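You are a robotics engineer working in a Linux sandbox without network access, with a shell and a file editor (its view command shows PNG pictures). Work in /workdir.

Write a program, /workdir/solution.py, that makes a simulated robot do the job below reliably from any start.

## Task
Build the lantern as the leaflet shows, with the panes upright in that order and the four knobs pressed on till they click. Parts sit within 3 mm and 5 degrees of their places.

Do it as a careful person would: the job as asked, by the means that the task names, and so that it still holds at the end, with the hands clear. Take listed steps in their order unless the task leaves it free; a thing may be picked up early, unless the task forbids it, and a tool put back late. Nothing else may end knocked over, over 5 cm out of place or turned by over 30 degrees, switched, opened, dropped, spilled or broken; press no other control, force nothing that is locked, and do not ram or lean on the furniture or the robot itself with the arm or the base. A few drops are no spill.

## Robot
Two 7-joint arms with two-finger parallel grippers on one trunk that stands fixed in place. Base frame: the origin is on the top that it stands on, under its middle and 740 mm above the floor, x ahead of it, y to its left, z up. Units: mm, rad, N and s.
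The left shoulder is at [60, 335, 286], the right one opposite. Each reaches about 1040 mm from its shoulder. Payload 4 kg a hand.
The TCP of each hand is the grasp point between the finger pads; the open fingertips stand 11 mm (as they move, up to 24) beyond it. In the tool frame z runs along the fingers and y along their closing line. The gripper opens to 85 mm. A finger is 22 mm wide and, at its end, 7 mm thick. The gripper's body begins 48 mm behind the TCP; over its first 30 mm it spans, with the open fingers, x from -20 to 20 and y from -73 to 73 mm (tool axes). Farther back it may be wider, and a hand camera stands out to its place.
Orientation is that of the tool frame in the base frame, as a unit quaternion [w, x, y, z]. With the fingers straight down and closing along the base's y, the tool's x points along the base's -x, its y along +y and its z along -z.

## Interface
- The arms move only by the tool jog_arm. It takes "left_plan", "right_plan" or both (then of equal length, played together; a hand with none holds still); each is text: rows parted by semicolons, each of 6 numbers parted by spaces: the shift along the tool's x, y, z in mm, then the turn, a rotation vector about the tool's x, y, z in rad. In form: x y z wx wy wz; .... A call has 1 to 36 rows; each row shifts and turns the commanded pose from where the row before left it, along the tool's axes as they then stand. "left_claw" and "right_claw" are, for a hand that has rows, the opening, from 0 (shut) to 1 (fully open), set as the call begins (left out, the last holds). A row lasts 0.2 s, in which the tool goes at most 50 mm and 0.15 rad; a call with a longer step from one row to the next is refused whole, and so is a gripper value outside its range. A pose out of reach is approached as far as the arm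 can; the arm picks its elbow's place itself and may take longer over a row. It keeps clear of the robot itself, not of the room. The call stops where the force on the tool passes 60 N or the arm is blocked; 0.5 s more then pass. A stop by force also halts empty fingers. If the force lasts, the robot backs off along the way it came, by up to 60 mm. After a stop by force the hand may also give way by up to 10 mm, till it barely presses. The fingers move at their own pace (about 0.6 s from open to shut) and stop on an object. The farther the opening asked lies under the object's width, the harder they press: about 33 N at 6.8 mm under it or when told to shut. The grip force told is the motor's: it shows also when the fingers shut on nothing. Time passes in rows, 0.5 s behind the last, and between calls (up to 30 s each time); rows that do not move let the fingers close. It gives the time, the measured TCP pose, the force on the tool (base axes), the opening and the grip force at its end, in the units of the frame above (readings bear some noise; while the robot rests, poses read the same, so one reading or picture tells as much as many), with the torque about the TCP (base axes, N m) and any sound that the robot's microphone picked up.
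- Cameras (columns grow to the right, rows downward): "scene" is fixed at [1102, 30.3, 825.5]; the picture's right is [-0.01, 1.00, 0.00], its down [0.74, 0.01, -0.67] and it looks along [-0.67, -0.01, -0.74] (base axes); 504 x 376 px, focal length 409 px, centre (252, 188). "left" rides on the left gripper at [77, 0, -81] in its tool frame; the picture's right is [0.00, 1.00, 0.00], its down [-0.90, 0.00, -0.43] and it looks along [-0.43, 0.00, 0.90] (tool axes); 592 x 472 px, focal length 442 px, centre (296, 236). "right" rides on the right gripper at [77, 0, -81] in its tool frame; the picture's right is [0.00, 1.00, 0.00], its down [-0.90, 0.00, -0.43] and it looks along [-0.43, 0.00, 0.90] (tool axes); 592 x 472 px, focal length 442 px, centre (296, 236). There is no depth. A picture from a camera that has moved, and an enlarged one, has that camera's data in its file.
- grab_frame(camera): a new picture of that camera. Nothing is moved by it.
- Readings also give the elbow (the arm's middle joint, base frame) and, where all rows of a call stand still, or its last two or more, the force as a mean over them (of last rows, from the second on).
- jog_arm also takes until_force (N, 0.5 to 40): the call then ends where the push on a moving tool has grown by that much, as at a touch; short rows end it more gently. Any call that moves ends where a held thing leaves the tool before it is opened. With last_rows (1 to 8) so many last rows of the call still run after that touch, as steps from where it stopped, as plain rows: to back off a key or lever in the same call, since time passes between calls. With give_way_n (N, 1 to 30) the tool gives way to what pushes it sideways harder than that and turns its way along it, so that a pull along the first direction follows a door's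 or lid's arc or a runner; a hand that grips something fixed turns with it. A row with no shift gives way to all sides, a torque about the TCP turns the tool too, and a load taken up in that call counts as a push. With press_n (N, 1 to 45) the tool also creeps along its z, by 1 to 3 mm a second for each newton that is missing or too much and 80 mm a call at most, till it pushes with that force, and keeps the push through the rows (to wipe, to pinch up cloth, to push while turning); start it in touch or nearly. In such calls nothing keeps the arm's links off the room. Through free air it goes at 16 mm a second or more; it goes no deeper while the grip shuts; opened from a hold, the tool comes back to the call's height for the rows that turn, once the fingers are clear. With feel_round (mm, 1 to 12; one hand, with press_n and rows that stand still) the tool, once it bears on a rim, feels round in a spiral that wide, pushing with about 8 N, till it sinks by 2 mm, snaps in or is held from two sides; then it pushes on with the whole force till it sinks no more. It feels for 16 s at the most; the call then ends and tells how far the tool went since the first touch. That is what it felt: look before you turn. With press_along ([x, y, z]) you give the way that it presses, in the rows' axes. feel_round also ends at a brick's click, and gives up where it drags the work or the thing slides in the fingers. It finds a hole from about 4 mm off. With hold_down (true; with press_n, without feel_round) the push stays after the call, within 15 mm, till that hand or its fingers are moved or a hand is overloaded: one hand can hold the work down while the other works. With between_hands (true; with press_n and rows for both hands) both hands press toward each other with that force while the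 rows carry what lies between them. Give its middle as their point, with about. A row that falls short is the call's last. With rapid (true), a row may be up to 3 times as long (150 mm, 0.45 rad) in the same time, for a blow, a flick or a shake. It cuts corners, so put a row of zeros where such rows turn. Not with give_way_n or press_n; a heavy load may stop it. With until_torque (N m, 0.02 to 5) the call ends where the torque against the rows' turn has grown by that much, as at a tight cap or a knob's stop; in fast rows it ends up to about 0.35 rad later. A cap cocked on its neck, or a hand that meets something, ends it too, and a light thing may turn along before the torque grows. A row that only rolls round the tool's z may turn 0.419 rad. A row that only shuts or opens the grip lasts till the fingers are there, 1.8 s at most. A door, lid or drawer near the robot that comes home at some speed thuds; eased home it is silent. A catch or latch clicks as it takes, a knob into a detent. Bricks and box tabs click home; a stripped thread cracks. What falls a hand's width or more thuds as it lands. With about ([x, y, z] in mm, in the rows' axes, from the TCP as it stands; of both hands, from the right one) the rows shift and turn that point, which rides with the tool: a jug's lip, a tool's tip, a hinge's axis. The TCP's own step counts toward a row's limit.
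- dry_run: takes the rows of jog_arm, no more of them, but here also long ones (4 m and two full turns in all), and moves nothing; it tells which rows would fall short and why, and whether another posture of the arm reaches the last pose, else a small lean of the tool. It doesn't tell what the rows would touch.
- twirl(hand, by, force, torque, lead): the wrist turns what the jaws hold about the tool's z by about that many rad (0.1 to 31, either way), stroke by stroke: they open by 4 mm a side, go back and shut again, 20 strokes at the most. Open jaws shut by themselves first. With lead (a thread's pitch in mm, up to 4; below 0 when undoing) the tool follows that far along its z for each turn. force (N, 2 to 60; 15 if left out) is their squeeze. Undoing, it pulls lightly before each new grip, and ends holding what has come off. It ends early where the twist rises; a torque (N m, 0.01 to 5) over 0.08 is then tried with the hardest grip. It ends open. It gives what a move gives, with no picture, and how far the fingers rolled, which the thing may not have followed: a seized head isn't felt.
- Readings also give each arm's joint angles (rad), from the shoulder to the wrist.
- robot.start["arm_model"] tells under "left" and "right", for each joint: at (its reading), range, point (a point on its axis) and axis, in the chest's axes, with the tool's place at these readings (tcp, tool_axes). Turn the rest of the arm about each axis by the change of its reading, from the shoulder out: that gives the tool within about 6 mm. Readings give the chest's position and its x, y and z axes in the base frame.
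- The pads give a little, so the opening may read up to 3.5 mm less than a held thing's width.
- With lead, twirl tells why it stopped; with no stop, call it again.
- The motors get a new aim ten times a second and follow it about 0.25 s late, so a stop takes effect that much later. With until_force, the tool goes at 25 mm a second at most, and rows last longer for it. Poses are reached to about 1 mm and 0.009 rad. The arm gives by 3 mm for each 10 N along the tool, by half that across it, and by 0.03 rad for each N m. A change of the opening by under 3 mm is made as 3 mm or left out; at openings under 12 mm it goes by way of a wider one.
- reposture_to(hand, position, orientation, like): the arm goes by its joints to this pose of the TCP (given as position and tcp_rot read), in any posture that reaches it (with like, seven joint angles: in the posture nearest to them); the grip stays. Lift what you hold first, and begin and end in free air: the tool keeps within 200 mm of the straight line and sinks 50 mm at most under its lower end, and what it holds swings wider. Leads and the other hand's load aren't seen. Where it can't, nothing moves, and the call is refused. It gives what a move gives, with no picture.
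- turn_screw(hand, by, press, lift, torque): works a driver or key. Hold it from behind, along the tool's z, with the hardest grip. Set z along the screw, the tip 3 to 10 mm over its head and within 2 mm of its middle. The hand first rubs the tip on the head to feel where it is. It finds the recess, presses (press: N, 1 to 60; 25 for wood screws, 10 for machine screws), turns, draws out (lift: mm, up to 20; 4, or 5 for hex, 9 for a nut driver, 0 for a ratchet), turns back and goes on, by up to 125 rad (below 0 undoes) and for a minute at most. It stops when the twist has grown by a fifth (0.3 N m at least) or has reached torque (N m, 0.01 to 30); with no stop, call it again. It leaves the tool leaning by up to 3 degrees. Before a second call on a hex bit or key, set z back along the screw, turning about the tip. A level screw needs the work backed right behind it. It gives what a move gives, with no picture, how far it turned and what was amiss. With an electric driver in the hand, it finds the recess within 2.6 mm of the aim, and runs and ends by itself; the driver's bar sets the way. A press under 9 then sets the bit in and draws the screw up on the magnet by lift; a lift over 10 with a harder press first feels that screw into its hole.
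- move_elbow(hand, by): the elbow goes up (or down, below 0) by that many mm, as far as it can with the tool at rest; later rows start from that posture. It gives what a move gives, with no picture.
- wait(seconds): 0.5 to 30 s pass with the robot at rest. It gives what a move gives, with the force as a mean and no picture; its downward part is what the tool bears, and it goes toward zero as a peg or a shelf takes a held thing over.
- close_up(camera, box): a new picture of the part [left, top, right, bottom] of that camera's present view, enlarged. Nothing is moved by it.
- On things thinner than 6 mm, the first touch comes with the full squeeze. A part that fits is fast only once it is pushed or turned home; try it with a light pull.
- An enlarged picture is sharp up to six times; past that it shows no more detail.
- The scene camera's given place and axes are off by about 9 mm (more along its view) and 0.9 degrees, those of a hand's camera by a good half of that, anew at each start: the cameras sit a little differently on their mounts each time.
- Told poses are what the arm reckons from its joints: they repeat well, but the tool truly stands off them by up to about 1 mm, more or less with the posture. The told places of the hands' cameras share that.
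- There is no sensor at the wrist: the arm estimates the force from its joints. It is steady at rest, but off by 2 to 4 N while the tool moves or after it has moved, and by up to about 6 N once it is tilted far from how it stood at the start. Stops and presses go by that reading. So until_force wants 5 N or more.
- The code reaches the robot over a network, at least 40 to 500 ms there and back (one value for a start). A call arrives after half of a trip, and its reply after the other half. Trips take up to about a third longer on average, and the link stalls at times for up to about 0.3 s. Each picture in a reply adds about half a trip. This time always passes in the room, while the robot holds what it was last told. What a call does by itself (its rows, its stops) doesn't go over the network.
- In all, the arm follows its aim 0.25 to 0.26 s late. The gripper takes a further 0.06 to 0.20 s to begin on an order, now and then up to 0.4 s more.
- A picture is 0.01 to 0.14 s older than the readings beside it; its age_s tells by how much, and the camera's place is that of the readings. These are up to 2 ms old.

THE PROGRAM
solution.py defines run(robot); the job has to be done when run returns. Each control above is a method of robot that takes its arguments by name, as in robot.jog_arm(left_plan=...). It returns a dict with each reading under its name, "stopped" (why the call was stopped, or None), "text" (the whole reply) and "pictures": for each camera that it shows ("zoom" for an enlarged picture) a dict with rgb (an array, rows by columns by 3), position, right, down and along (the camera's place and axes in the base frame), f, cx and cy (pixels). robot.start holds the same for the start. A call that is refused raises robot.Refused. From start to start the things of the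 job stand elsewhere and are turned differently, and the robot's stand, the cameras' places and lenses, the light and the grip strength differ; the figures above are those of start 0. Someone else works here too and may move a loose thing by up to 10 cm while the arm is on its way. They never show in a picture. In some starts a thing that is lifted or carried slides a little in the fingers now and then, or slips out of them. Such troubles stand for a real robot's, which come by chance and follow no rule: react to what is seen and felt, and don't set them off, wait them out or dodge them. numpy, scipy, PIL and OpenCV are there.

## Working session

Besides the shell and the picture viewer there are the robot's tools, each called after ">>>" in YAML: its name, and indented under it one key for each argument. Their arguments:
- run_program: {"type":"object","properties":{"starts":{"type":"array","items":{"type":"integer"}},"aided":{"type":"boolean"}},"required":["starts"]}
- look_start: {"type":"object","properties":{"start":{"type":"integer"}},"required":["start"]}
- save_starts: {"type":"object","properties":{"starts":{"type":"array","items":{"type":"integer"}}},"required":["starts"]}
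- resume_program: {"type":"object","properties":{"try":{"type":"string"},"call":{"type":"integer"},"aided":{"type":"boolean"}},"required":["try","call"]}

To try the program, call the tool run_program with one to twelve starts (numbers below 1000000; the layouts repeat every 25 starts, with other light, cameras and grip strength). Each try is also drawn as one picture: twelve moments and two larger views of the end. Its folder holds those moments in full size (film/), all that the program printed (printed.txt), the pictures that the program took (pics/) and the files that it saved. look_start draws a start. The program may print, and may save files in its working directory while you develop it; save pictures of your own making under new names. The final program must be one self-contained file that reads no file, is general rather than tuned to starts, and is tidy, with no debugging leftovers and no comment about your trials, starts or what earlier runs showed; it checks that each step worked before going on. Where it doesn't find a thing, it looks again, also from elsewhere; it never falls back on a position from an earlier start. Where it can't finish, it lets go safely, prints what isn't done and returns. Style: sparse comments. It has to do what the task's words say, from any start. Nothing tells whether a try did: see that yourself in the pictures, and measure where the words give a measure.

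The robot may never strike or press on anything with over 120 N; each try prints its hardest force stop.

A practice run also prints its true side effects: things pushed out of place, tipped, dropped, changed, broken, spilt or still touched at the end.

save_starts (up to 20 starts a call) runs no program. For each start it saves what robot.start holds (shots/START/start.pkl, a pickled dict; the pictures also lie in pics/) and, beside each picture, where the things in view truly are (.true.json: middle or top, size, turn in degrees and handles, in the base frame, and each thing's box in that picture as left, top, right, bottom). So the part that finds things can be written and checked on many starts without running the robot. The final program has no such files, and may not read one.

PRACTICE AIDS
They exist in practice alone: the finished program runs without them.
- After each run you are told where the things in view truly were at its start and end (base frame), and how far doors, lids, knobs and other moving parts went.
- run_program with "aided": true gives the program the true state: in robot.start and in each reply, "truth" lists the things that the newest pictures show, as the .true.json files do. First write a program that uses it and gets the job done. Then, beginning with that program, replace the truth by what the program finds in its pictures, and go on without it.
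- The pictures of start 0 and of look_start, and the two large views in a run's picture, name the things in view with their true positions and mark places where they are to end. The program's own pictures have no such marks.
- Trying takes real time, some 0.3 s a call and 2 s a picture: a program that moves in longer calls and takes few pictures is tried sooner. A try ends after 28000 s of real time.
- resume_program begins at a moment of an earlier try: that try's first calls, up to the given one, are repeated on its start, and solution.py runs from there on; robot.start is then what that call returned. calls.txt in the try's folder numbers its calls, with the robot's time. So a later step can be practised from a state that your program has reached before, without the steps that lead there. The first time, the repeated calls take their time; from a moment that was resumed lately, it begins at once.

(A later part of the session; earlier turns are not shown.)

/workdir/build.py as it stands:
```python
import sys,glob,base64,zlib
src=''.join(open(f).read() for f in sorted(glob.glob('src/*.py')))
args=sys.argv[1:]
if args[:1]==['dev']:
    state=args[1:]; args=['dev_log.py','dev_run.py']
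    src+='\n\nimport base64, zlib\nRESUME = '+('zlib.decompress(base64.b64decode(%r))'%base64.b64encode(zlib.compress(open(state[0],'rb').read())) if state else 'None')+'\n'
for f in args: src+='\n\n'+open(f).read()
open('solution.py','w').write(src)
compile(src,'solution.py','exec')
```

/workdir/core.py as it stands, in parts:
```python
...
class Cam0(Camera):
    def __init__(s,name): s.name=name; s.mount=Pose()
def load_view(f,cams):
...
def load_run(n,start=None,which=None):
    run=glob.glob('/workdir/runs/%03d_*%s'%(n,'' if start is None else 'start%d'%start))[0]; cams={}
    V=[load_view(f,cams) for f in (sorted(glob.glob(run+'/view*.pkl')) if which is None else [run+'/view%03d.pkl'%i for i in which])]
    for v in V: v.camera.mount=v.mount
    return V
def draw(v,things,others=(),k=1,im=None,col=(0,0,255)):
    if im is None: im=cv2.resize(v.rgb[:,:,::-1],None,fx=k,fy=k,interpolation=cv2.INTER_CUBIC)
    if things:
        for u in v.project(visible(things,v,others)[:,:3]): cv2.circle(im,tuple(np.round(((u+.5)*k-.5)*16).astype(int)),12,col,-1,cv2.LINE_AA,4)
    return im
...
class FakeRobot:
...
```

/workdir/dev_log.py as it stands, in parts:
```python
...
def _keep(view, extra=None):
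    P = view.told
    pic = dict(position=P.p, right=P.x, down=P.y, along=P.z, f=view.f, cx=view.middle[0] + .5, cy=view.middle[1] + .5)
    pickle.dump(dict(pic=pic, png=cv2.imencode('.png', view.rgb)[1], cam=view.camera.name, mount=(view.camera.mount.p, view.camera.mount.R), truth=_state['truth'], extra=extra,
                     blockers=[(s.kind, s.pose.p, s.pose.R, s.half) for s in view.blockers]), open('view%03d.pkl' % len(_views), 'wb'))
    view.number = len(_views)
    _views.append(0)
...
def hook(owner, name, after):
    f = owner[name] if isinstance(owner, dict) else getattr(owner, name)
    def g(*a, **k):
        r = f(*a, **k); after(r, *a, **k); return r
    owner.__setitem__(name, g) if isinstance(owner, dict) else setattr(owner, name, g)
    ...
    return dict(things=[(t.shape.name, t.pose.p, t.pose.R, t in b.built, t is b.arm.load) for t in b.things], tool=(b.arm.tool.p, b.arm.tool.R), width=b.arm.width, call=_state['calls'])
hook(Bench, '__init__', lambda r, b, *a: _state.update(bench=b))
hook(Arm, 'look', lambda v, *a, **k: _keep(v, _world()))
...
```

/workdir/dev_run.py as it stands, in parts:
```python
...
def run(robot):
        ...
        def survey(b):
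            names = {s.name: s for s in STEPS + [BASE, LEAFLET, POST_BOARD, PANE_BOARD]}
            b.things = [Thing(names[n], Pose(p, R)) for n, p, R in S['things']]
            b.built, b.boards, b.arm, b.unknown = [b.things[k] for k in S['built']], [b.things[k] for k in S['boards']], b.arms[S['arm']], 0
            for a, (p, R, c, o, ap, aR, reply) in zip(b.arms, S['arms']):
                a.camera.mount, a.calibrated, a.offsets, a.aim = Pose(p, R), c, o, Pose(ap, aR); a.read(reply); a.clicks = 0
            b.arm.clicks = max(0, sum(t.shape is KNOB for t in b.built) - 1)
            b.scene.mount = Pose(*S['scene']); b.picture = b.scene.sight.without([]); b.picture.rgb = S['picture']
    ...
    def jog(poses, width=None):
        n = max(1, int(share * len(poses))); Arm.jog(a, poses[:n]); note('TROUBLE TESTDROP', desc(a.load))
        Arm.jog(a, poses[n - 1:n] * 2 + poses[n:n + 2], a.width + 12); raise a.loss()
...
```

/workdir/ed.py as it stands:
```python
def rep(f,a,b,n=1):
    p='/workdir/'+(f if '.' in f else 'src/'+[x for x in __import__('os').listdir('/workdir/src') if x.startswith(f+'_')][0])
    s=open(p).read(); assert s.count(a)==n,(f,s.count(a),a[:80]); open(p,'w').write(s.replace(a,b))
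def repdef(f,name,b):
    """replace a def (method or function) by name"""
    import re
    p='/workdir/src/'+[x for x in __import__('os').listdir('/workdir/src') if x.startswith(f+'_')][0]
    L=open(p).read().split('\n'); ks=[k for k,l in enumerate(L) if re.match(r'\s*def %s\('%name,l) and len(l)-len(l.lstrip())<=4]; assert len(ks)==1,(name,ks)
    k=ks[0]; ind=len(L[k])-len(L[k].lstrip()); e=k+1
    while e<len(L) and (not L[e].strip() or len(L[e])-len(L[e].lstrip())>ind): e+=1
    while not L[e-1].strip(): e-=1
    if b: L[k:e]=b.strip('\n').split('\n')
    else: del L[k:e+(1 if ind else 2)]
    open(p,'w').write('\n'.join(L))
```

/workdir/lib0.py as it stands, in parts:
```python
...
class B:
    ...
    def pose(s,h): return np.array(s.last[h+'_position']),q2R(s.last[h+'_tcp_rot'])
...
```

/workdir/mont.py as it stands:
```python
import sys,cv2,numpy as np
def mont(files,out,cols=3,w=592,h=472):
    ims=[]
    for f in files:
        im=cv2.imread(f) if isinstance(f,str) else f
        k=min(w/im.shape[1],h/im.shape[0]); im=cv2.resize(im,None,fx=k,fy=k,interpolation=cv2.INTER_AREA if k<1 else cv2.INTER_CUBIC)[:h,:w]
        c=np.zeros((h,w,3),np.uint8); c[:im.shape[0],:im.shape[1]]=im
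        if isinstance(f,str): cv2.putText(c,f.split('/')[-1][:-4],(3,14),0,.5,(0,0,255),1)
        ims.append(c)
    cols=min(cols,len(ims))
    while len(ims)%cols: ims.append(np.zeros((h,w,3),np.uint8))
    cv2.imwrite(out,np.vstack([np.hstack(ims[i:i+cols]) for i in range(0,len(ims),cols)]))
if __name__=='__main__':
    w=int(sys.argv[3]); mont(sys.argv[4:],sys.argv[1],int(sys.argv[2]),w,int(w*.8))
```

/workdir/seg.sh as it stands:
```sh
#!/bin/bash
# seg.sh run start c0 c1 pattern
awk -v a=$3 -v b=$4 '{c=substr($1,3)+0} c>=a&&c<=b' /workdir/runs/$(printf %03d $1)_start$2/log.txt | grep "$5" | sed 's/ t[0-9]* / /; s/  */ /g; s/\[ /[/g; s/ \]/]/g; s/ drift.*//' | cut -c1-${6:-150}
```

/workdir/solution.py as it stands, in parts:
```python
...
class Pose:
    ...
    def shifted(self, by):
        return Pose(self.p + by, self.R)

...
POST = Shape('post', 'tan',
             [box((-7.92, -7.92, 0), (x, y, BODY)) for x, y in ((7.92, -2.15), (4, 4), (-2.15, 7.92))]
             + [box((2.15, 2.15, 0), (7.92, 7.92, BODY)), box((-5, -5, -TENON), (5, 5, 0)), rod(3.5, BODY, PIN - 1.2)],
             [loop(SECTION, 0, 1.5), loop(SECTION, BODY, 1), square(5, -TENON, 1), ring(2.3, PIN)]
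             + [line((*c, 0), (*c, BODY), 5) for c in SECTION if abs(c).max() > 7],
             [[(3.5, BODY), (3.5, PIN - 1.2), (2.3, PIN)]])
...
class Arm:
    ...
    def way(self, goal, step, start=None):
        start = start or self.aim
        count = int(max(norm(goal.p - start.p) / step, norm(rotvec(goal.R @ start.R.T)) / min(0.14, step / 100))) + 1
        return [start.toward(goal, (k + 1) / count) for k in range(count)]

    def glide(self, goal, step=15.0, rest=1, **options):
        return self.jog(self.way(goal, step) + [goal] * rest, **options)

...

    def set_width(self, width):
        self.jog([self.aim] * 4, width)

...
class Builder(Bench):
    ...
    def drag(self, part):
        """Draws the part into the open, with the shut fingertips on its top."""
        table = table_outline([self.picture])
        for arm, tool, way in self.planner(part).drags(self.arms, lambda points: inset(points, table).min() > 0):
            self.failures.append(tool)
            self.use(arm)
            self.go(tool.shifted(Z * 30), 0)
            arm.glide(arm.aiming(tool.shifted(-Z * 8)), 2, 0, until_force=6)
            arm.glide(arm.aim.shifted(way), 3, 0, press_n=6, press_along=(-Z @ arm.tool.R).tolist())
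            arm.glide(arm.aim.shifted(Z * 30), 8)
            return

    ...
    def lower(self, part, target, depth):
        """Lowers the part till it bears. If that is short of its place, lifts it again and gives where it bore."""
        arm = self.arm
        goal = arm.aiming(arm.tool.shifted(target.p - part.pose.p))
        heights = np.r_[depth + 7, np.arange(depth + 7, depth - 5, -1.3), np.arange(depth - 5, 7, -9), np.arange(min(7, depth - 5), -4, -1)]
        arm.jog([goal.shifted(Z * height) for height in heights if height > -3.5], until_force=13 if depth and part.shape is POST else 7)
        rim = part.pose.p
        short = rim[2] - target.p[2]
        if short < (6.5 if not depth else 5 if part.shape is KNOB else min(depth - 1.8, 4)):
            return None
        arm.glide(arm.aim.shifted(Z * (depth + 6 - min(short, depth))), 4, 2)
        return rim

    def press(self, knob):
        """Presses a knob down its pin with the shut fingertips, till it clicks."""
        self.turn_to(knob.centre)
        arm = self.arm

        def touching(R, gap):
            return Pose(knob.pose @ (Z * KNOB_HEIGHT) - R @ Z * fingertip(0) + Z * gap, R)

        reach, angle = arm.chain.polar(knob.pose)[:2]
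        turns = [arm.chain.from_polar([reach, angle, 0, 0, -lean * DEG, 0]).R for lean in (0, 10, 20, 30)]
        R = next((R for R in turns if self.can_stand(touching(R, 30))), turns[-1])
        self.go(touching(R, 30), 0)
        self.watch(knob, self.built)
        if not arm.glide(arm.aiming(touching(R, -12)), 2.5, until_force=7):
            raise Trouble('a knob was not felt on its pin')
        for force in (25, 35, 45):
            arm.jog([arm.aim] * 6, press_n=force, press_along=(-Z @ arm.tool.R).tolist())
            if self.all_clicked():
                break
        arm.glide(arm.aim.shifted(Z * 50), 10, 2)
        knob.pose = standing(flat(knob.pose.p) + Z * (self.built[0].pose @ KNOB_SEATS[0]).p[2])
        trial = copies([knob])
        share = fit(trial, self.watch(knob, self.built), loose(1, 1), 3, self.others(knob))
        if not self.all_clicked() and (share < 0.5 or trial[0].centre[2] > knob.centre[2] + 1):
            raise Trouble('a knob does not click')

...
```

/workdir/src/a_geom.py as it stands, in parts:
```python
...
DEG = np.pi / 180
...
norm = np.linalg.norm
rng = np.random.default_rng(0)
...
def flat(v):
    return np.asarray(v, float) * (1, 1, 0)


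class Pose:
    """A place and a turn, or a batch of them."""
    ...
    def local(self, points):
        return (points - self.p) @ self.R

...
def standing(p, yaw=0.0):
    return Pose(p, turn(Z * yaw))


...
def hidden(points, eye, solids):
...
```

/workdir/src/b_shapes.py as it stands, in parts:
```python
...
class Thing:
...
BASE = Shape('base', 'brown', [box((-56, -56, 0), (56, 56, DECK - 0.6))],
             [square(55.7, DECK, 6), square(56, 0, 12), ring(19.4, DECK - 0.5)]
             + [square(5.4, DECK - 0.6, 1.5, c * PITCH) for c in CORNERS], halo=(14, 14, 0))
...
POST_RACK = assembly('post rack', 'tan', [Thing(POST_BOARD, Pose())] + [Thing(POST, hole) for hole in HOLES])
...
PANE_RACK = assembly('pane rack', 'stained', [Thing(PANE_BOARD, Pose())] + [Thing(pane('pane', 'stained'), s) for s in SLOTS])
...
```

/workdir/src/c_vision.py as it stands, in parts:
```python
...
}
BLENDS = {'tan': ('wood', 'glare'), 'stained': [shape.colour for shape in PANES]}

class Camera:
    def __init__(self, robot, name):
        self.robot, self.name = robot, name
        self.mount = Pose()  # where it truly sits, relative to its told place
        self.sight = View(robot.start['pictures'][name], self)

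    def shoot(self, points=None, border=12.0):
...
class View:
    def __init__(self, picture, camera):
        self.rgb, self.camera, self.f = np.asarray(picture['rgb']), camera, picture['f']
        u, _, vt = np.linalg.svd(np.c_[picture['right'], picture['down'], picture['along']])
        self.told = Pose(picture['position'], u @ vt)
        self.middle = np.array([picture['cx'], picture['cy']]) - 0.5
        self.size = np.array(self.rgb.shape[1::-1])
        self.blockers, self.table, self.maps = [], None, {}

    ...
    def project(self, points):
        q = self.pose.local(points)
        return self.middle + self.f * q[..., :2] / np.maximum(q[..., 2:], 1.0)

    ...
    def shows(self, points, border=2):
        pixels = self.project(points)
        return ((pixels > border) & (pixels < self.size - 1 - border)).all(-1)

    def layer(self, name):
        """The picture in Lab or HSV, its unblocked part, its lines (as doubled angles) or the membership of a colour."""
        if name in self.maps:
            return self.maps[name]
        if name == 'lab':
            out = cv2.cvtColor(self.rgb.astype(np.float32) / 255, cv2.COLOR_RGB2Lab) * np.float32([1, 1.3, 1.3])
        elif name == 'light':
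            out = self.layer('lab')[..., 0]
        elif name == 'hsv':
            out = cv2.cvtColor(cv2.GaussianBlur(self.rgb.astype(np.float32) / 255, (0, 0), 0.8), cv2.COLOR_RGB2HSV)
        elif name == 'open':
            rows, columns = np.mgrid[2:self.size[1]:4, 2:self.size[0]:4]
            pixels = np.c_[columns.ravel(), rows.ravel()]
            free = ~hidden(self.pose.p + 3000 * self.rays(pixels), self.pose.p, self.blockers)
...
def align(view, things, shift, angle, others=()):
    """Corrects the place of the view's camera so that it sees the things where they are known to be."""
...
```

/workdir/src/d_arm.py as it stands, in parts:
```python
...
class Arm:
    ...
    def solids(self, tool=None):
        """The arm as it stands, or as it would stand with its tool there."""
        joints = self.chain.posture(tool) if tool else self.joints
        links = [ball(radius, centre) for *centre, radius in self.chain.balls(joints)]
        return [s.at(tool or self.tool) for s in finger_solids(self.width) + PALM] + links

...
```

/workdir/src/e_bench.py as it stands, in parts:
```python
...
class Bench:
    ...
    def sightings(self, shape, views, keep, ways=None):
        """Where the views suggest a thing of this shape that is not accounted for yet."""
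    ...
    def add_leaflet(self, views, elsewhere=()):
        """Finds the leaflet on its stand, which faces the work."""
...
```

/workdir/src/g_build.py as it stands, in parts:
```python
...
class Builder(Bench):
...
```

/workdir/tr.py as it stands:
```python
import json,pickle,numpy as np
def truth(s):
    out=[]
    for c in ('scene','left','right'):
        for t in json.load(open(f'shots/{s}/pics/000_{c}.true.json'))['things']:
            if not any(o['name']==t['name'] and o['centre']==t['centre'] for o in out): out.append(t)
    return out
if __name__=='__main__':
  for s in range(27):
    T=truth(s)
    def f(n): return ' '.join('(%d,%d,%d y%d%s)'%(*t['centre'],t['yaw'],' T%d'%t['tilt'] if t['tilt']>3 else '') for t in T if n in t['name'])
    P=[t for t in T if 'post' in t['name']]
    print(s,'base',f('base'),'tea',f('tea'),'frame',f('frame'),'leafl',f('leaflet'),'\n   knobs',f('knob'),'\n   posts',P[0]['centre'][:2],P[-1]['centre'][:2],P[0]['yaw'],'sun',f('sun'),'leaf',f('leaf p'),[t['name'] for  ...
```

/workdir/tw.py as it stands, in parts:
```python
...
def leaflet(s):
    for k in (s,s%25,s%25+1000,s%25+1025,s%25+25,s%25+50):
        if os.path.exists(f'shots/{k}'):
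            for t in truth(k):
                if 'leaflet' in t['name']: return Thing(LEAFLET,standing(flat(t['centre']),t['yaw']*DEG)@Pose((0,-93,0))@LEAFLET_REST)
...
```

```bash
cd /workdir && cat > tw2.py <<'E'
from core import *
def matc(rgb):
    rgb=cv2.GaussianBlur(rgb.astype(np.float32)/255,(0,0),1.5); h,s,v=cv2.split(cv2.cvtColor(rgb,cv2.COLOR_RGB2HSV))
    m=(abs(h-165)<50)&(s>.12)&(v>.25); x=np.log(rgb[m]+1e-3); return np.r_[np.median(x-x[:,1:2],0)[[0,2]],m.mean(),np.median(v[m])] if m.sum()>500 else np.full(4,np.nan)
for n,s in ((29,171),(29,1013),(29,165),(29,168),(23,22),(25,160)):
    V=load_run(n,s)[:90]
    for c in ('scene','right'):
        A=np.array([matc(v.rgb) for v in V if v.camera.name==c]); A=A[A[:,2]>.2]
        print(s,c,len(A),'first',A[0],'median',np.median(A,0),'sd',A.std(0))
for c in ('scene','right','left'): print(c,matc(FakeRobot(171).start['pictures'][c]['rgb']))
import os
for c in ('scene','right','left'):
    S=sorted(map(int,os.listdir('shots'))); A=np.array([matc(FakeRobot(s).start['pictures'][c]['rgb']) for s in S]); med=np.median(A,0)
    print(c,med,A.std(0),'least mat',np.sort(A[:,2])[:5],'v range',A[:,3].min(),A[:,3].max()); k=np.argsort(-norm(A[:,:2]-med[:2],axis=1))[:6]; print('   ',[(S[i],(A[i,:2]-med[:2]).round(2).tolist(),A[i,2].round(2).item()) for i in k])
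E
python3 tw2.py
```

```text
171 scene 11 first [-0.2  -0.14  0.24  0.6 ] median [-0.2  -0.14  0.24  0.6 ] sd [0. 0. 0. 0.]
171 right 36 first [-0.48 -0.05  0.22  0.42] median [-0.45 -0.1   0.3   0.41] sd [0.01 0.02 0.13 0.04]
1013 scene 24 first [-0.4  -0.07  0.45  0.55] median [-0.4  -0.07  0.38  0.54] sd [0.01 0.01 0.06 0.03]
1013 right 54 first [-0.43 -0.04  0.73  0.51] median [-0.42 -0.03  0.46  0.51] sd [0.02 0.01 0.12 0.09]
165 scene 24 first [-0.42 -0.06  0.48  0.55] median [-0.42 -0.06  0.37  0.57] sd [0.01 0.   0.06 0.03]
165 right 56 first [-0.48 -0.02  0.68  0.57] median [-0.48 -0.02  0.43  0.54] sd [0.02 0.01 0.12 0.09]
168 scene 25 first [-0.43  0.    0.27  0.57] median [-0.46 -0.02  0.39  0.51] sd [0.01 0.   0.07 0.05]
168 right 57 first [-0.48 -0.    0.67  0.55] median [-0.49 -0.    0.48  0.49] sd [0.02 0.01 0.13 0.07]
22 scene 23 first [-0.42 -0.11  0.27  0.53] median [-0.43 -0.13  0.47  0.49] sd [0.   0.01 0.08 0.02]
22 right 59 first [-0.42 -0.08  0.62  0.46] median [-0.42 -0.08  0.47  0.49] sd [0.02 0.02 0.12 0.09]
160 scene 27 first [-0.43 -0.04  0.31  0.66] median [-0.44 -0.06  0.33  0.62] sd [0.01 0.01 0.07 0.09]
160 right 57 first [-0.45 -0.07  0.6   0.56] median [-0.45 -0.08  0.42  0.52] sd [0.02 0.02 0.12 0.08]
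scene [-0.19 -0.14  0.24  0.62]
right [-0.45 -0.06  0.33  0.53]
left [-0.47 -0.02  0.46  0.57]
scene [-0.45 -0.02  0.29  0.56] [0.04 0.03 0.04 0.06] least mat [0.15 0.17 0.17 0.18 0.18] v range 0.3788938820362091 0.6810574531555176
    [(171, [0.26, -0.13], 0.24), (1010, [-0.1, 0.09], 0.46), (1017, [0.1, -0.04], 0.24), (156, [0.04, -0.09], 0.17), (1013, [0.06, -0.08], 0.15), (22, [0.02, -0.09], 0.27)]
right [-0.46 -0.04  0.28  0.53] [0.03 0.02 0.07 0.06] least mat [0.01 0.07 0.08 0.08 0.09] v range 0.32318615913391113 0.8091676831245422
    [(10, [-0.12, 0.05], 0.21), (1020, [-0.1, 0.04], 0.33), (157, [-0.07, 0.05], 0.28), (1048, [0.05, -0.05], 0.26), (28, [-0.05, 0.05], 0.38), (31, [-0.05, 0.05], 0.29)]
left [-0.46 -0.03  0.37  0.52] [0.03 0.03 0.12 0.08] least mat [0.16 0.17 0.17 0.17 0.17] v range 0.3797173798084259 0.8055368065834045
    [(31, [-0.07, 0.08], 0.58), (68, [0.08, -0.07], 0.18), (1007, [0.1, -0.02], 0.45), (1019, [0.09, -0.02], 0.28), (66, [-0.05, 0.06], 0.21), (1035, [-0.07, 0.03], 0.24)]
```

```bash
cd /workdir && python3 - <<'E'
from ed import *
rep('c','''BLENDS = {''','''MAT = np.array([0.63, 1.0, 0.97])  # the mat's colour, by which each camera's cast is measured
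BLENDS = {''')
rep('c','''        self.sight = View(robot.start['pictures'][name], self)
''','''        self.casts = []
        self.sight = View(robot.start['pictures'][name], self)

    def balanced(self, rgb):
        """The picture, from 0 to 1, less the camera's colour cast, which fades in the highlights."""
        rgb = np.float32(rgb) / 255
        coarse = cv2.resize(rgb, (100, 80), interpolation=cv2.INTER_AREA)
        h, s, v = cv2.split(cv2.cvtColor(coarse, cv2.COLOR_RGB2HSV))
        mat = coarse[(abs(h - 170) < 45) & (s > 0.1) & (v > 0.25)]
        if len(mat) > 1000:
            self.casts.append(np.median(mat / mat[:, 1:2], axis=0) / MAT)
        cast = np.median(self.casts or [1], axis=0)
        return np.float32(rgb / cast ** np.interp(rgb.min(2, keepdims=True), (0.6, 1), (1, 0))).clip(0, 1)
''')
rep('c',"np.asarray(picture['rgb']), camera","camera.balanced(picture['rgb']), camera")
rep('c',"self.rgb.astype(np.float32) / 255","self.rgb",2)
rep('core.py',"s.name=name; s.mount=Pose()","s.name=name; s.mount=Pose(); s.casts=[]")
rep('core.py',"cv2.resize(v.rgb[:,:,::-1],","cv2.resize(np.uint8(v.rgb*255+.5)[:,:,::-1],")
rep('dev_log.py',"cv2.imencode('.png', view.rgb)","cv2.imencode('.png', view.raw)")
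rep('dev_log.py',"hook(Bench, '__init__',","hook(View, '__init__', lambda r, v, p, c: setattr(v, 'raw', np.asarray(p['rgb'])))\nhook(Bench, '__init__',")
E
grep -n "rgb" src/*.py sim.py | cut -c1-140
cat > tw3.py <<'E'
from tw import *
import time
out=[]
for s in sorted(map(int,os.listdir('shots'))):
    b=Builder(FakeRobot(s)); L=leaflet(s)
    for cam in (b.scene,b.arms[1].camera):
        v=cam.sight; raw=cam.robot.start['pictures'][cam.name]['rgb']/255; bl=[x for a in b.arms for x in a.solids()] if cam is b.scene else []
        P=L.pose@rng.uniform((-200,5,0),(200,290,0),(1500,3)); P=P[v.shows(P)&~hidden(P,v.pose.p,bl)]
        if len(P)>100 and L.pose.local(v.pose.p)[2]>20:
            u=v.project(P).round().astype(int); r=[]
            for rgb in (raw,v.rgb):
                x=rgb[u[:,1],u[:,0]]; p=np.median(x[x.sum(1)>np.percentile(x.sum(1),55)],0); r.append(1-p.min()/p.max())
            out.append((s,*r,p.max()))
A=np.array(out); print(A[np.argsort(-A[:,1])[:6]]); print(A[np.argsort(-A[:,2])[:6]]); print(A.mean(0))
t=time.time(); cam.balanced(raw*255); print(time.time()-t)
E
python3 tw3.py; for f in runs/02[2-9]*/log.txt; do grep -B1 -m1 "inspect True tealight" $f | head -1 | awk -v f=${f:14:4} '{print $NF, $(NF-1), f}'; done | sort -n | head -8
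```

```text
src/c_vision.py:30:    def balanced(self, rgb):
src/c_vision.py:32:        rgb = np.float32(rgb) / 255
src/c_vision.py:33:        coarse = cv2.resize(rgb, (100, 80), interpolation=cv2.INTER_AREA)
src/c_vision.py:39:        return np.float32(rgb / cast ** np.interp(rgb.min(2, keepdims=True), (0.6, 1), (1, 0))).clip(0, 1)
src/c_vision.py:59:        self.rgb, self.camera, self.f = camera.balanced(picture['rgb']), camera, picture['f']
src/c_vision.py:63:        self.size = np.array(self.rgb.shape[1::-1])
src/c_vision.py:94:            out = cv2.cvtColor(self.rgb, cv2.COLOR_RGB2Lab) * np.float32([1, 1.3, 1.3])
src/c_vision.py:98:            out = cv2.cvtColor(cv2.GaussianBlur(self.rgb, (0, 0), 0.8), cv2.COLOR_RGB2HSV)
[[ 171.      0.23    0.07    0.89]
 [1017.      0.13    0.09    0.96]
 [1010.      0.13    0.09    0.98]
 [1037.      0.11    0.06    0.86]
 [1007.      0.1     0.06    0.89]
 [  22.      0.1     0.05    0.85]]
[[1021.      0.03    0.09    0.73]
 [1010.      0.13    0.09    0.98]
 [1017.      0.13    0.09    0.96]
 [1025.      0.06    0.08    0.85]
 [ 171.      0.23    0.07    0.89]
 [1035.      0.09    0.07    0.91]]
[506.64   0.03   0.03   0.91]
0.017981529235839844
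0.53 0.72 115/
0.76 0.62 112/
0.78 0.59 147/
0.78 0.6 120/
0.79 0.67 106/
0.79 0.72 170/
0.8 0.67 145/
0.81 0.7 148/
```

```bash
cd /workdir && python3 - <<'E'
from core import *
ims=[]
for s,c in ((171,'scene'),(1010,'scene'),(1021,'scene'),(1021,'left'),(1025,'scene'),(1025,'left')):
    cam=Camera(FakeRobot(s),c); print(s,c,cam.casts); ims+= [cam.robot.start['pictures'][c]['rgb'][:,:,::-1].copy(),draw(cam.sight,[])]
mont(ims,'v/a.png',4,360,280)
E
```

```text
171 scene [array([1.3 , 1.  , 0.89])]
1010 scene [array([0.92, 1.  , 1.1 ])]
1021 scene [array([0.99, 1.  , 1.04])]
1021 left [array([0.95, 1.  , 1.03])]
1025 scene [array([1.  , 1.  , 1.05])]
1025 left [array([1.02, 1.  , 1.03])]
```

View /workdir/v/a.png

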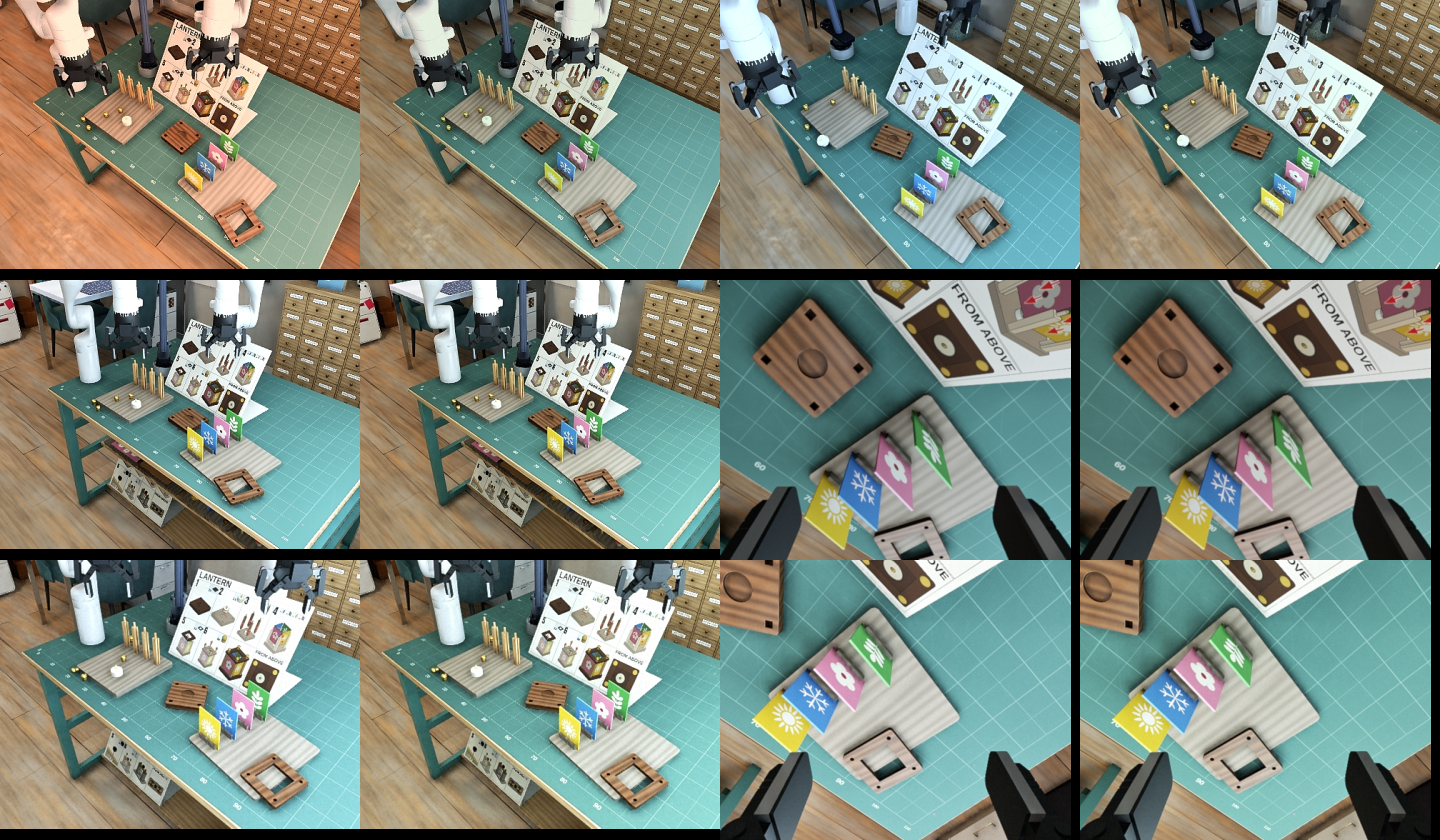

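```bash
cd /workdir && python3 - <<'E'
from ed import *
rep('c',"(0.6, 1), (1, 0))","(0.75, 1), (0.75, 0))")
E
cat > tw4.py <<'E'
from tw import *
if 'off' in sys.argv: Camera.balanced=lambda s,rgb: np.float32(rgb)/255
S=sorted(map(int,os.listdir('shots'))); bad=[]; n=0
for s in [s for s in S if s>100][:60]:
    b=Builder(FakeRobot(s)); v=b.scene.sight; v.blockers=[x for a in b.arms for x in a.solids()]; L=leaflet(s); n+=1
    T=truth(s)+truth(s%25)
    tb=[t for t in T if 'base' in t['name']][0]; base=Thing(BASE,standing(flat(tb['centre']),tb['yaw']*DEG))
    k=[norm(flat(t.centre-base.centre))<45 for t in b.sightings(BASE,[v],2,[Pose()])]
    if not k[:1]==[True]: bad.append('%d:base%s'%(s,'2nd' if any(k) else 'NO'))
    b.things=[base]; b.built=[base]; align(v,[base],0,1.2)
    try:
        g=b.add_leaflet([v]); d=norm(g.centre-L.centre)
        if d>25: bad.append('%d:leaf%.0f'%(s,d))
    except Trouble: bad.append('%d:leafNO'%s)
    b.things=[base,L]
    for shape,key in ((PANE_RACK,'sun pane'),(POST_RACK,'lantern post')):
        c=np.mean([t['centre'] for t in T if t['name']==key],0)
        k=[norm(flat(t.centre-c))<135 for t in b.sightings(shape,[v],2,[Pose()])]
        if not k[:1]==[True]: bad.append('%d:%s%s'%(s,shape.name,'2nd' if any(k) else 'NO'))
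print(n,bad)
E
export OMP_NUM_THREADS=1 OPENBLAS_NUM_THREADS=1; (timeout 560 python3 tw4.py > /tmp/s1 & timeout 560 python3 tw4.py off > /tmp/s2; wait); cat /tmp/s1 /tmp/s2
```

```text
60 ['111:baseNO', '171:leaf74', '1004:pane rackNO', '1008:leaf25', '1008:pane rackNO', '1021:baseNO']
60 ['111:baseNO', '171:baseNO', '171:leafNO', '171:pane rackNO', '171:post rackNO', '1003:pane rack2nd', '1004:pane rack2nd', '1021:baseNO']
```

```bash
cd /workdir && ./seg.sh 29 56 120 200 'watch\|gauge\|lower\|hole\|PUT\|TROUBLE\|align\|plan' 170 | head -80
```

```text
[c133 v37] watch 2 base c[438.3 54.9 9.9] yaw112.0 lean0.0/0 [0.71, 0.77]
[c133 v37] gauge 2 0.72 [-0.32 0.2 -0.95] [0.06 0.14 0.73]
[c137 v39] watch 2 base c[438.8 55.3 10.1] yaw111.9 lean0.0/0 [0.74, 0.73]
[c137 v39] gauge 2 0.78 [-0.33 0.34 -0.85] [0.02 0.28 0.68]
[c139 v39] lower False [-0.21 0.03 -2.21]
[c141 v41] watch 2 base c[438.5 55.1 10.2] yaw111.9 lean0.0/0 [0.74, 0.73]
[c141 v41] gauge 2 0.77 [-0.38 0.33 -0.69] [0.06 0.31 0.87]
[c141 v41] hole [0.33 -0.89 -0.] last miss [-0.21 0.03 -2.21] sight [0.17 -0.39 -0.91]
[c143 v41] lower False [-0.34 0.61 -2.08]
[c145 v43] watch 2 base c[438.8 54.9 10.3] yaw111.7 lean0.0/0 [0.73, 0.73]
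[c145 v43] gauge 2 0.77 [-0.34 0.31 -0.75] [0.03 0.32 0.94]
[c145 v43] hole [0.56 -0.94 -0.] last miss [-0.02 -0.28 -2.08] sight [0.17 -0.39 -0.91]
[c147 v43] lower False [-0.14 0.82 -2.1]
[c149 v45] watch 2 base c[439. 54.7 10.3] yaw111.6 lean0.0/0 [0.73, 0.73]
[c149 v45] gauge 2 0.77 [-0.34 0.36 -0.88] [0.04 0.34 0.72]
[c149 v45] hole [0.58 -1.12 -0.] last miss [0.42 -0.13 -2.1] sight [0.17 -0.39 -0.91]
[c151 v45] lower False [-0.3 0.83 -1.62]
[c153 v47] watch 2 base c[439.3 54.6 10.3] yaw111.3 lean0.0/0 [0.72, 0.73]
[c153 v47] gauge 2 0.77 [-0.32 0.33 -0.84] [-0. 0.34 0.73]
[c153 v47] hole [0.4 -1.33 -0.] last miss [0.29 -0.29 -1.62] sight [0.17 -0.39 -0.91]
[c155 v47] lower False [-0.25 0.65 -1.75]
[c157 v49] watch 2 base c[439.7 54.4 10.3] yaw111.1 lean0.0/0 [0.73, 0.72]
[c157 v49] gauge 2 0.77 [-0.4 0.32 -0.79] [0. 0.38 0.79]
[c157 v49] hole [0.47 -1.21 -0.] last miss [0.15 -0.68 -1.75] sight [0.17 -0.39 -0.91]
[c159 v49] lower False [0.01 0.97 -2.01]
[c161 v51] watch 2 base c[439.7 54.2 10.3] yaw111.1 lean0.0/0 [0.72, 0.72]
[c161 v51] gauge 2 0.77 [-0.39 0.32 -0.8] [0.04 0.38 0.86]
[c161 v51] hole [0.23 -1.48 -0.] last miss [0.48 -0.24 -2.01] sight [0.17 -0.39 -0.91]
[c163 v51] lower False [0.18 0.47 -1.62]
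[c165 v53] watch 2 base c[439.9 53.8 10.2] yaw110.7 lean0.0/0 [0.72, 0.72]
[c165 v53] gauge 2 0.76 [-0.35 0.3 -0.86] [0.02 0.41 0.97]
[c165 v53] hole [0.39 -1.57 -0.] last miss [0.41 -1. -1.62] sight [0.17 -0.38 -0.91]
[c168 v55] watch 2 base c[439.9 54. 10.2] yaw110.7 lean0.0/0 [0.72, 0.73]
[c168 v55] gauge 2 0.76 [-0.42 0.29 -0.68] [0.02 0.43 1.01]
[c168 v55] hole [0.63 -1.4 -0.] last miss [0.41 -1. -1.62] sight [0.17 -0.4 -0.9]
[c170 v55] lower False [-0.96 0.08 -2.65]
[c172 v57] watch 2 base c[440. 53.3 10.1] yaw110.1 lean0.0/0 [0.72, 0.72]
[c172 v57] gauge 2 0.76 [-0.36 0.33 -0.86] [0.02 0.46 0.9]
[c172 v57] hole [-0.26 0.81 0.] last miss [-0.33 -1.32 -2.65] sight [0.17 -0.39 -0.9]
[c174 v57] lower False [0.24 -0.26 -2.04]
[c176 v59] watch 2 base c[440. 53.3 10.2] yaw110.1 lean0.0/0 [0.71, 0.72]
[c176 v59] gauge 2 0.76 [-0.44 0.33 -0.78] [0.01 0.49 0.81]
[c176 v59] hole [0.73 -1.54 -0.] last miss [-0.02 0.54 -2.04] sight [0.17 -0.39 -0.9]
[c178 v59] lower False [-0.58 0.95 -1.8]
[c180 v61] watch 2 base c[440.1 52.9 10.2] yaw109.8 lean0.0/0 [0.71, 0.72]
[c180 v61] gauge 2 0.76 [-0.44 0.29 -0.68] [0.03 0.5 1.01]
[c180 v61] hole [1.15 -0.7 -0.] last miss [0.15 -0.59 -1.8] sight [0.17 -0.39 -0.9]
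[c182 v61] lower False [-0.38 0.91 -1.92]
[c184 v63] watch 2 base c[440.4 52.7 10.2] yaw109.7 lean0.0/0 [0.7, 0.72]
[c184 v63] gauge 2 0.77 [-0.49 0.32 -0.7] [0.03 0.55 0.9]
[c184 v63] hole [0.99 -1. -0.] last miss [0.77 0.21 -1.92] sight [0.17 -0.39 -0.9]
[c185 v63] TROUBLE the post does not go in
[c192 v65] watch 2 base c[440.4 53.1 10.2] yaw109.6 lean0.0/0 [0.69, 0.74]
[c192 v65] gauge 2 0.7 [-0.18 0.09 -1.42] [0.12 0.27 0.8]
[c196 v67] watch 2 base c[440. 53.1 10.] yaw109.7 lean0.0/0 [0.68, 0.74]
[c196 v67] gauge 2 0.84 [-0.42 0.21 -1.41] [0.06 0.51 0.3]
[c197 v67] lower True [-0.24 0.1 0.94] [0.06 -0.51 -0.46]
```

```bash
cd /workdir; ./seg.sh 29 56 120 200 ' off \|lower' 150 | head -34; echo; ./seg.sh 29 1003 120 235 ' off \|lower\|hole\|watch\|gauge' 150 | head -70
```

```text
[c133 v37] off [-0.89 -0.79 157.68] [0.3 -0.07 -1.04]
[c137 v39] off [0.05 -0.78 16.61] [-0.21 -0.05 0.08]
[c139 v39] lower False [-0.21 0.03 -2.21]
[c141 v41] off [0.74 -0.44 18.55] [-0.17 -0.06 -0.14]
[c143 v41] lower False [-0.34 0.61 -2.08]
[c145 v43] off [0.29 0.7 18.2] [-0.2 -0.07 0.02]
[c147 v43] lower False [-0.14 0.82 -2.1]
[c149 v45] off [-0.13 0.03 18.36] [-0.21 -0.11 0.38]
[c151 v45] lower False [-0.3 0.83 -1.62]
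[c153 v47] off [0.16 -0.28 17.72] [-0.25 -0.11 0.6]
[c155 v47] lower False [-0.25 0.65 -1.75]
[c157 v49] off [0.03 -0.01 18.18] [-0.23 -0.15 0.79]
[c159 v49] lower False [0.01 0.97 -2.01]
[c161 v51] off [0.45 -0.56 18.37] [-0.19 -0.15 0.75]
[c163 v51] lower False [0.18 0.47 -1.62]
[c165 v53] off [0.58 -0.13 17.41] [-0.3 -0.42 0.97]
[c168 v55] off [-0.34 0.72 17.46] [-0. 0.33 0.04]
[c170 v55] lower False [-0.96 0.08 -2.65]
[c172 v57] off [-0.79 -0.78 18.15] [-0.03 0.15 0.82]
[c174 v57] lower False [0.24 -0.26 -2.04]
[c176 v59] off [2.66 -0.21 18.11] [-0.03 0.12 0.86]
[c178 v59] lower False [-0.58 0.95 -1.8]
[c180 v61] off [0.19 1.05 17.78] [-0.01 0.1 0.96]
[c182 v61] lower False [-0.38 0.91 -1.92]
[c184 v63] off [0.36 -0.45 18.29] [-0.02 0.06 1.11]
[c192 v65] off [1.48 0.12 157.95] [0.15 -0.26 -0.4]
[c196 v67] off [-0.25 0.39 17.33] [0.09 -0.5 -0.44]
[c197 v67] lower True [-0.24 0.1 0.94] [0.06 -0.51 -0.46]

[c132 v37] watch 2 base c[392.5 65.7 9.3] yaw25.0 lean0.0/0 [0.71, 0.79]
[c132 v37] gauge 2 0.81 [0.13 0.34 -1.22] [-0.09 -0.1 0.07]
[c132 v37] off [-0.18 -1.68 158.29] [-0.31 0.1 -0.2]
[c136 v39] watch 2 base c[392.4 65.7 9.5] yaw24.9 lean0.0/0 [0.73, 0.75]
[c136 v39] gauge 2 0.8 [0.36 0.37 -0.88] [-0.18 -0.19 -0.13]
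[c136 v39] off [-0.57 -0.4 17.01] [-0.41 0.18 0.06]
[c138 v39] lower False [-0.09 0.09 -1.76]
[c140 v41] watch 2 base c[392.5 65.5 9.7] yaw24.9 lean0.0/0 [0.73, 0.74]
[c140 v41] gauge 2 0.8 [0.35 0.36 -0.83] [-0.14 -0.16 -0.11]
[c140 v41] hole [0.18 -0.75 -0.] last miss [-0.09 0.09 -1.76] sight [0.18 -0.37 -0.91]
[c140 v41] off [0.15 -1.16 17.67] [-0.39 0.16 0.]
[c142 v41] lower False [-0.61 1.1 -2.13]
[c144 v43] watch 2 base c[393.1 65.7 9.7] yaw24.6 lean0.0/0 [0.71, 0.75]
[c144 v43] gauge 2 0.82 [0.44 0.39 -0.91] [-0.13 -0.13 -0.16]
[c144 v43] hole [0.25 -0.81 -0.] last miss [-0.43 0.35 -2.13] sight [0.18 -0.36 -0.91]
[c144 v43] off [0.11 -0.31 17.67] [-0.38 0.11 0.39]
[c146 v43] lower False [0.07 -0.28 -1.31]
[c148 v45] watch 2 base c[393.3 65.2 9.6] yaw24.2 lean0.0/0 [0.71, 0.75]
[c148 v45] gauge 2 0.81 [0.52 0.39 -1.04] [-0.13 -0.17 -0.28]
[c148 v45] hole [0.35 -0.57 -0.] last miss [0.32 -1.1 -1.31] sight [0.18 -0.37 -0.91]
[c148 v45] off [-0.82 -0.76 17.53] [-0.35 0.15 0.92]
[c150 v45] lower False [-0.14 0.02 -2.15]
[c152 v47] watch 2 base c[393.5 64.6 9.6] yaw23.7 lean0.0/0 [0.71, 0.74]
[c152 v47] gauge 2 0.82 [0.4 0.4 -0.91] [-0.12 -0.09 -0.25]
[c152 v47] hole [0.74 -0.17 0.] last miss [0.21 -0.55 -2.15] sight [0.18 -0.36 -0.91]
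[c152 v47] off [0.2 0.31 17.93] [-0.36 0.07 1.35]
[c155 v49] watch 2 base c[393.5 64.8 9.7] yaw23.7 lean0.0/0 [0.7, 0.74]
[c155 v49] gauge 2 0.81 [0.48 0.39 -0.96] [-0.12 -0.14 -0.27]
[c155 v49] hole [0.79 -0.32 -0.] last miss [0.21 -0.55 -2.15] sight [0.16 -0.37 -0.92]
[c155 v49] off [0.12 0.08 16.92] [0.06 -0.16 0.36]
[c157 v49] lower False [-0.32 0.24 -2.08]
[c159 v51] watch 2 base c[393.5 64.6 9.7] yaw23.8 lean0.0/0 [0.71, 0.73]
[c159 v51] gauge 2 0.81 [0.38 0.39 -0.92] [-0.1 -0.08 -0.3]
[c159 v51] hole [-0.53 -0.6 0.] last miss [0.47 -0.08 -2.08] sight [0.16 -0.37 -0.92]
[c159 v51] off [-0.74 -0.78 18.32] [0.07 -0.21 0.3]
[c160 v51] lower True [-0.86 0.14 0.] [0.34 0.24 -0.27]
[c164 v53] watch 2 base c[393.8 64. 9.2] yaw23.1 lean0.0/0 [0.66, 0.73]
[c189 v59] watch 2 base c[393.6 64.1 9.4] yaw23.0 lean0.0/0 [0.69, 0.74]
[c189 v59] gauge 2 0.79 [0.25 0.2 1.2] [0.19 0.39 0.11]
[c189 v59] off [-1.29 0.88 155.61] [0.35 -0.41 0.19]
[c193 v61] watch 2 base c[393.3 63.7 9.6] yaw23.1 lean0.0/0 [0.72, 0.73]
[c193 v61] gauge 2 0.81 [0.03 0.22 1.97] [0.17 0.43 0.01]
[c193 v61] off [-0.78 0.13 14.67] [0.35 -0.47 0.24]
[c195 v61] lower False [0.02 -0.45 -2.53]
[c197 v63] watch 2 base c[393.1 64. 9.8] yaw23.1 lean0.0/0 [0.71, 0.75]
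[c197 v63] gauge 2 0.8 [-0.12 0.27 2.08] [0.21 0.59 -0.08]
[c197 v63] hole [-0.12 0.64 -0.] last miss [0.02 -0.45 -2.53] sight [-0.16 0.36 -0.92]
[c197 v63] off [-1.26 -0.84 18.49] [-0.01 -0.69 0.29]
[c199 v63] lower False [0.19 -1.13 -1.82]
[c201 v65] watch 2 base c[393.1 64.2 9.7] yaw23.0 lean0.0/0 [0.71, 0.73]
[c201 v65] gauge 2 0.81 [-0.12 0.28 1.94] [0.2 0.62 -0.17]
[c201 v65] hole [-0.23 0.51 0.] last miss [0.07 -0.49 -1.82] sight [-0.16 0.36 -0.92]
[c201 v65] off [-1.53 0.15 17.96] [0.19 -0.88 0.39]
[c203 v65] lower False [0.05 -0.56 -1.64]
[c205 v67] watch 2 base c[393. 64.1 9.7] yaw23.0 lean0.0/0 [0.7, 0.74]
[c205 v67] gauge 2 0.79 [-0.18 0.24 1.93] [0.13 0.68 -0.3]
[c205 v67] hole [-0.5 0.78 -0.] last miss [-0.18 -0.05 -1.64] sight [-0.16 0.36 -0.92]
[c205 v67] off [-0.82 0.86 17.56] [0.13 -0.96 0.57]
[c208 v69] watch 2 base c[393.1 64.2 9.7] yaw23.0 lean0.0/0 [0.71, 0.74]
[c208 v69] gauge 2 0.79 [-0.09 0.27 1.89] [0.18 0.64 -0.32]
[c208 v69] hole [-0.4 0.84 -0.] last miss [-0.18 -0.05 -1.64] sight [-0.16 0.38 -0.91]
[c208 v69] off [-1.34 0.01 17.64] [-0.09 0.16 0.09]
[c210 v69] lower False [0.92 0.02 -1.54]
[c212 v71] watch 2 base c[393.1 64.3 9.7] yaw22.9 lean0.0/0 [0.71, 0.74]
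[c212 v71] gauge 2 0.78 [-0.12 0.28 2.1] [0.18 0.63 -0.36]
[c212 v71] hole [-0.57 0.78 -0.] last miss [0.51 0.86 -1.54] sight [-0.16 0.38 -0.91]
[c212 v71] off [-1.23 1.37 18.06] [0.2 0.24 0.21]
[c214 v71] lower False [-0.21 -0.52 -2.12]
[c216 v73] watch 2 base c[393. 64.2 9.7] yaw22.9 lean0.0/0 [0.71, 0.73]
[c216 v73] gauge 2 0.81 [0.01 0.28 2.08] [0.16 0.54 -0.29]
```

```bash
cd /workdir; cat > tm.py <<'E'
import glob,re,numpy as np,sys,collections
np.set_printoptions(suppress=True,precision=2,linewidth=200)
def vec(s): return [np.array(x.split(),float) for x in re.findall(r'\[([-\d. e]+)\]',s)]
cnt=collections.defaultdict(collections.Counter)
for f in sorted(sum((glob.glob('runs/%03d_*/log.txt'%int(n)) for n in sys.argv[1:]),[])):
    name=None; seq=[]; hole=np.zeros(3); base=None; nv=0
    for l in open(f):
        w=l.split('] ',1)[-1].strip()
        if w.startswith('took'): name=w.split(' c[')[0][5:]; seq=[]; hole=np.zeros(3)
        if w.startswith('watch') and 'base' in w: nv=int(w.split()[1])
        if w.startswith('hole'): hole=vec(w)[0]
        if w.startswith('lower'): seq.append((w.split()[1]=='True',hole,vec(w)[0],nv))
        if w.startswith('PUT True') and seq:
            cnt[name.split()[-1],seq[0][3]][len(seq)-1]+=1
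            if name=='post' and 1<len(seq)<6: print(f[5:18],nv,' '.join('aim%s->%s'%(h[:2],d) if not ok else 'IN%s'%h[:2] for ok,h,d,_ in seq))
for k in sorted(cnt): print(k,sorted(cnt[k].items()))
E
python3 tm.py 22 23 24 25 29
```

```text
022_start100/ 2 aim[0. 0.]->[ 0.27 -0.03 -1.86] IN[-0.82  0.26]
022_start111/ 2 aim[0. 0.]->[ 0.19 -0.21 -1.86] IN[-0.68  0.12]
022_start111/ 2 aim[0. 0.]->[ 0.57  0.37 -0.43] IN[-0.34 -0.2 ]
022_start116/ 2 aim[0. 0.]->[ 0.54  0.6  -1.89] IN[-0.33  0.15]
023_start117/ 2 aim[0. 0.]->[ 0.53 -0.25 -2.45] IN[-0.62 -0.21]
023_start117/ 2 aim[0. 0.]->[ 1.1   0.2  -1.95] IN[-0.45 -0.05]
023_start123/ 2 aim[0. 0.]->[-0.26  0.45 -2.07] IN[-0.45 -0.64]
023_start2/lo 2 aim[0. 0.]->[0.42 0.14 3.1 ] IN[ 0.26 -0.97]
024_start141/ 2 aim[0. 0.]->[ 0.35  0.15 -2.29] IN[-0.66  0.39]
024_start143/ 2 aim[0. 0.]->[ 0.52  0.28 -2.62] IN[-0.73 -0.04]
024_start144/ 2 aim[0. 0.]->[ 0.11  0.3  -1.88] aim[0.84 0.82]->[-0.27 -0.94 -0.94] IN[0.4  0.95]
024_start146/ 2 aim[0. 0.]->[ 0.    0.63 -3.19] IN[-0.43 -0.8 ]
024_start147/ 2 aim[0. 0.]->[ 0.48  0.3  -1.88] IN[-0.07 -0.69]
024_start148/ 2 aim[0. 0.]->[ 0.44  0.04 -2.41] IN[-0.56 -0.65]
024_start148/ 2 aim[0. 0.]->[0.09 0.62 2.84] IN[ 0.32 -0.56]
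024_start149/ 2 aim[0. 0.]->[ 0.3   0.28 -2.03] IN[-0.78 -0.04]
024_start150/ 2 aim[0. 0.]->[ 0.35  0.36 -2.09] IN[ 1.05 -0.26]
024_start152/ 2 aim[0. 0.]->[ 0.37  0.09 -1.38] aim[-0.5   0.45]->[ 0.62 -0.03 -1.15] IN[-0.77  0.35]
024_start152/ 2 aim[0. 0.]->[ 0.34  0.35 -2.4 ] IN[ 0.27 -0.8 ]
025_start154/ 2 aim[0. 0.]->[ 0.19  0.36 -2.6 ] IN[-0.66  0.01]
025_start156/ 2 aim[0. 0.]->[ 0.38  0.29 -2.4 ] IN[-0.41  0.46]
025_start159/ 2 aim[0. 0.]->[ 0.72  0.3  -2.59] IN[-0.69  0.18]
025_start160/ 2 aim[0. 0.]->[-0.25  0.36 -2.67] aim[ 0.22 -0.53]->[-0.32  0.42 -2.86] IN[ 0.17 -0.92]
025_start163/ 2 aim[0. 0.]->[ 0.28  0.05 -2.63] IN[ 0.04 -0.74]
025_start163/ 2 aim[0. 0.]->[ 0.49  0.26 -2.47] IN[-0.2   0.62]
029_start165/ 2 aim[0. 0.]->[ 0.61  0.87 -2.07] IN[-0.42 -0.58]
029_start167/ 2 aim[0. 0.]->[ 0.45 -0.06 -2.05] IN[-0.65 -0.01]
029_start172/ 2 aim[0. 0.]->[ 0.15  0.7  -2.04] IN[-0.66  0.17]
('frame', 2) [(0, 54)]
('knob', 1) [(0, 1)]
('knob', 2) [(0, 197), (1, 8), (2, 1), (3, 2), (12, 1), (24, 1)]
('pane', 2) [(0, 202), (1, 10), (2, 1), (3, 1), (12, 1)]
('post', 2) [(0, 188), (1, 25), (2, 3), (5, 2), (11, 1)]
('tealight', 2) [(0, 55)]
```

```bash
cd /workdir && python3 - <<'E'
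from ed import *
rep('g','''        rim = part.pose.p
        short = rim[2] - target.p[2]
''','''        rim = part.pose.p
        if part.shape is POST and 4 < rim[2] - target.p[2] < depth - 0.5:  # caught on the hole's chamfer
            arm.push_down(12, feel_round=2)
        short = part.pose.p[2] - target.p[2]
''')
rep('g',"arm.jog([arm.aim] * 6, press_n=force, press_along=(-Z @ arm.tool.R).tolist())","arm.push_down(force)")
rep('g',"arm.glide(arm.aim.shifted(way), 3, 0, press_n=6, press_along=(-Z @ arm.tool.R).tolist())","arm.push_down(6, arm.way(arm.aim.shifted(way), 3))")
rep('d','''    def set_width(self, width):''','''    def push_down(self, force, path=None, **options):
        self.jog(path or [self.aim] * 6, press_n=force, press_along=(-Z @ self.tool.R).tolist(), **options)

    def set_width(self, width):''')
E
grep STATE runs/029_start56/log.txt | head -6; grep STATE runs/029_start1003/log.txt | head -6; python3 build.py dev runs/029_start56/$(ls runs/029_start56 | grep state | sed -n 3p); echo "del STEPS[5:]; STEPS += []" > /dev/null; sed -i 's/names = {s.name: s for s in STEPS + /names = {s.name: s for s in STEPS + PANES + [FRAME, KNOB] + /' dev_run.py solution.py; printf '\ndef build(b):\n    for shape in STEPS[len(b.built) - 1:5]: b.mount(shape)\nBuilder.build = build\n' | tee only_posts.txt >> solution.py; ls runs/029_start56 | grep state | sed -n 3p
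```

```text
[c48 t118 v12] STATE 1
[c77 t172 v21] STATE 2
[c108 t231 v31] STATE 3
[c201 t419 v69] STATE 4
[c237 t505 v79] STATE 5
[c274 t599 v89] STATE 6
[c47 t97 v12] STATE 1
[c76 t138 v21] STATE 2
[c107 t181 v31] STATE 3
[c164 t269 v53] STATE 4
[c221 t355 v75] STATE 5
[c259 t422 v87] STATE 6
state0108.pkl
```

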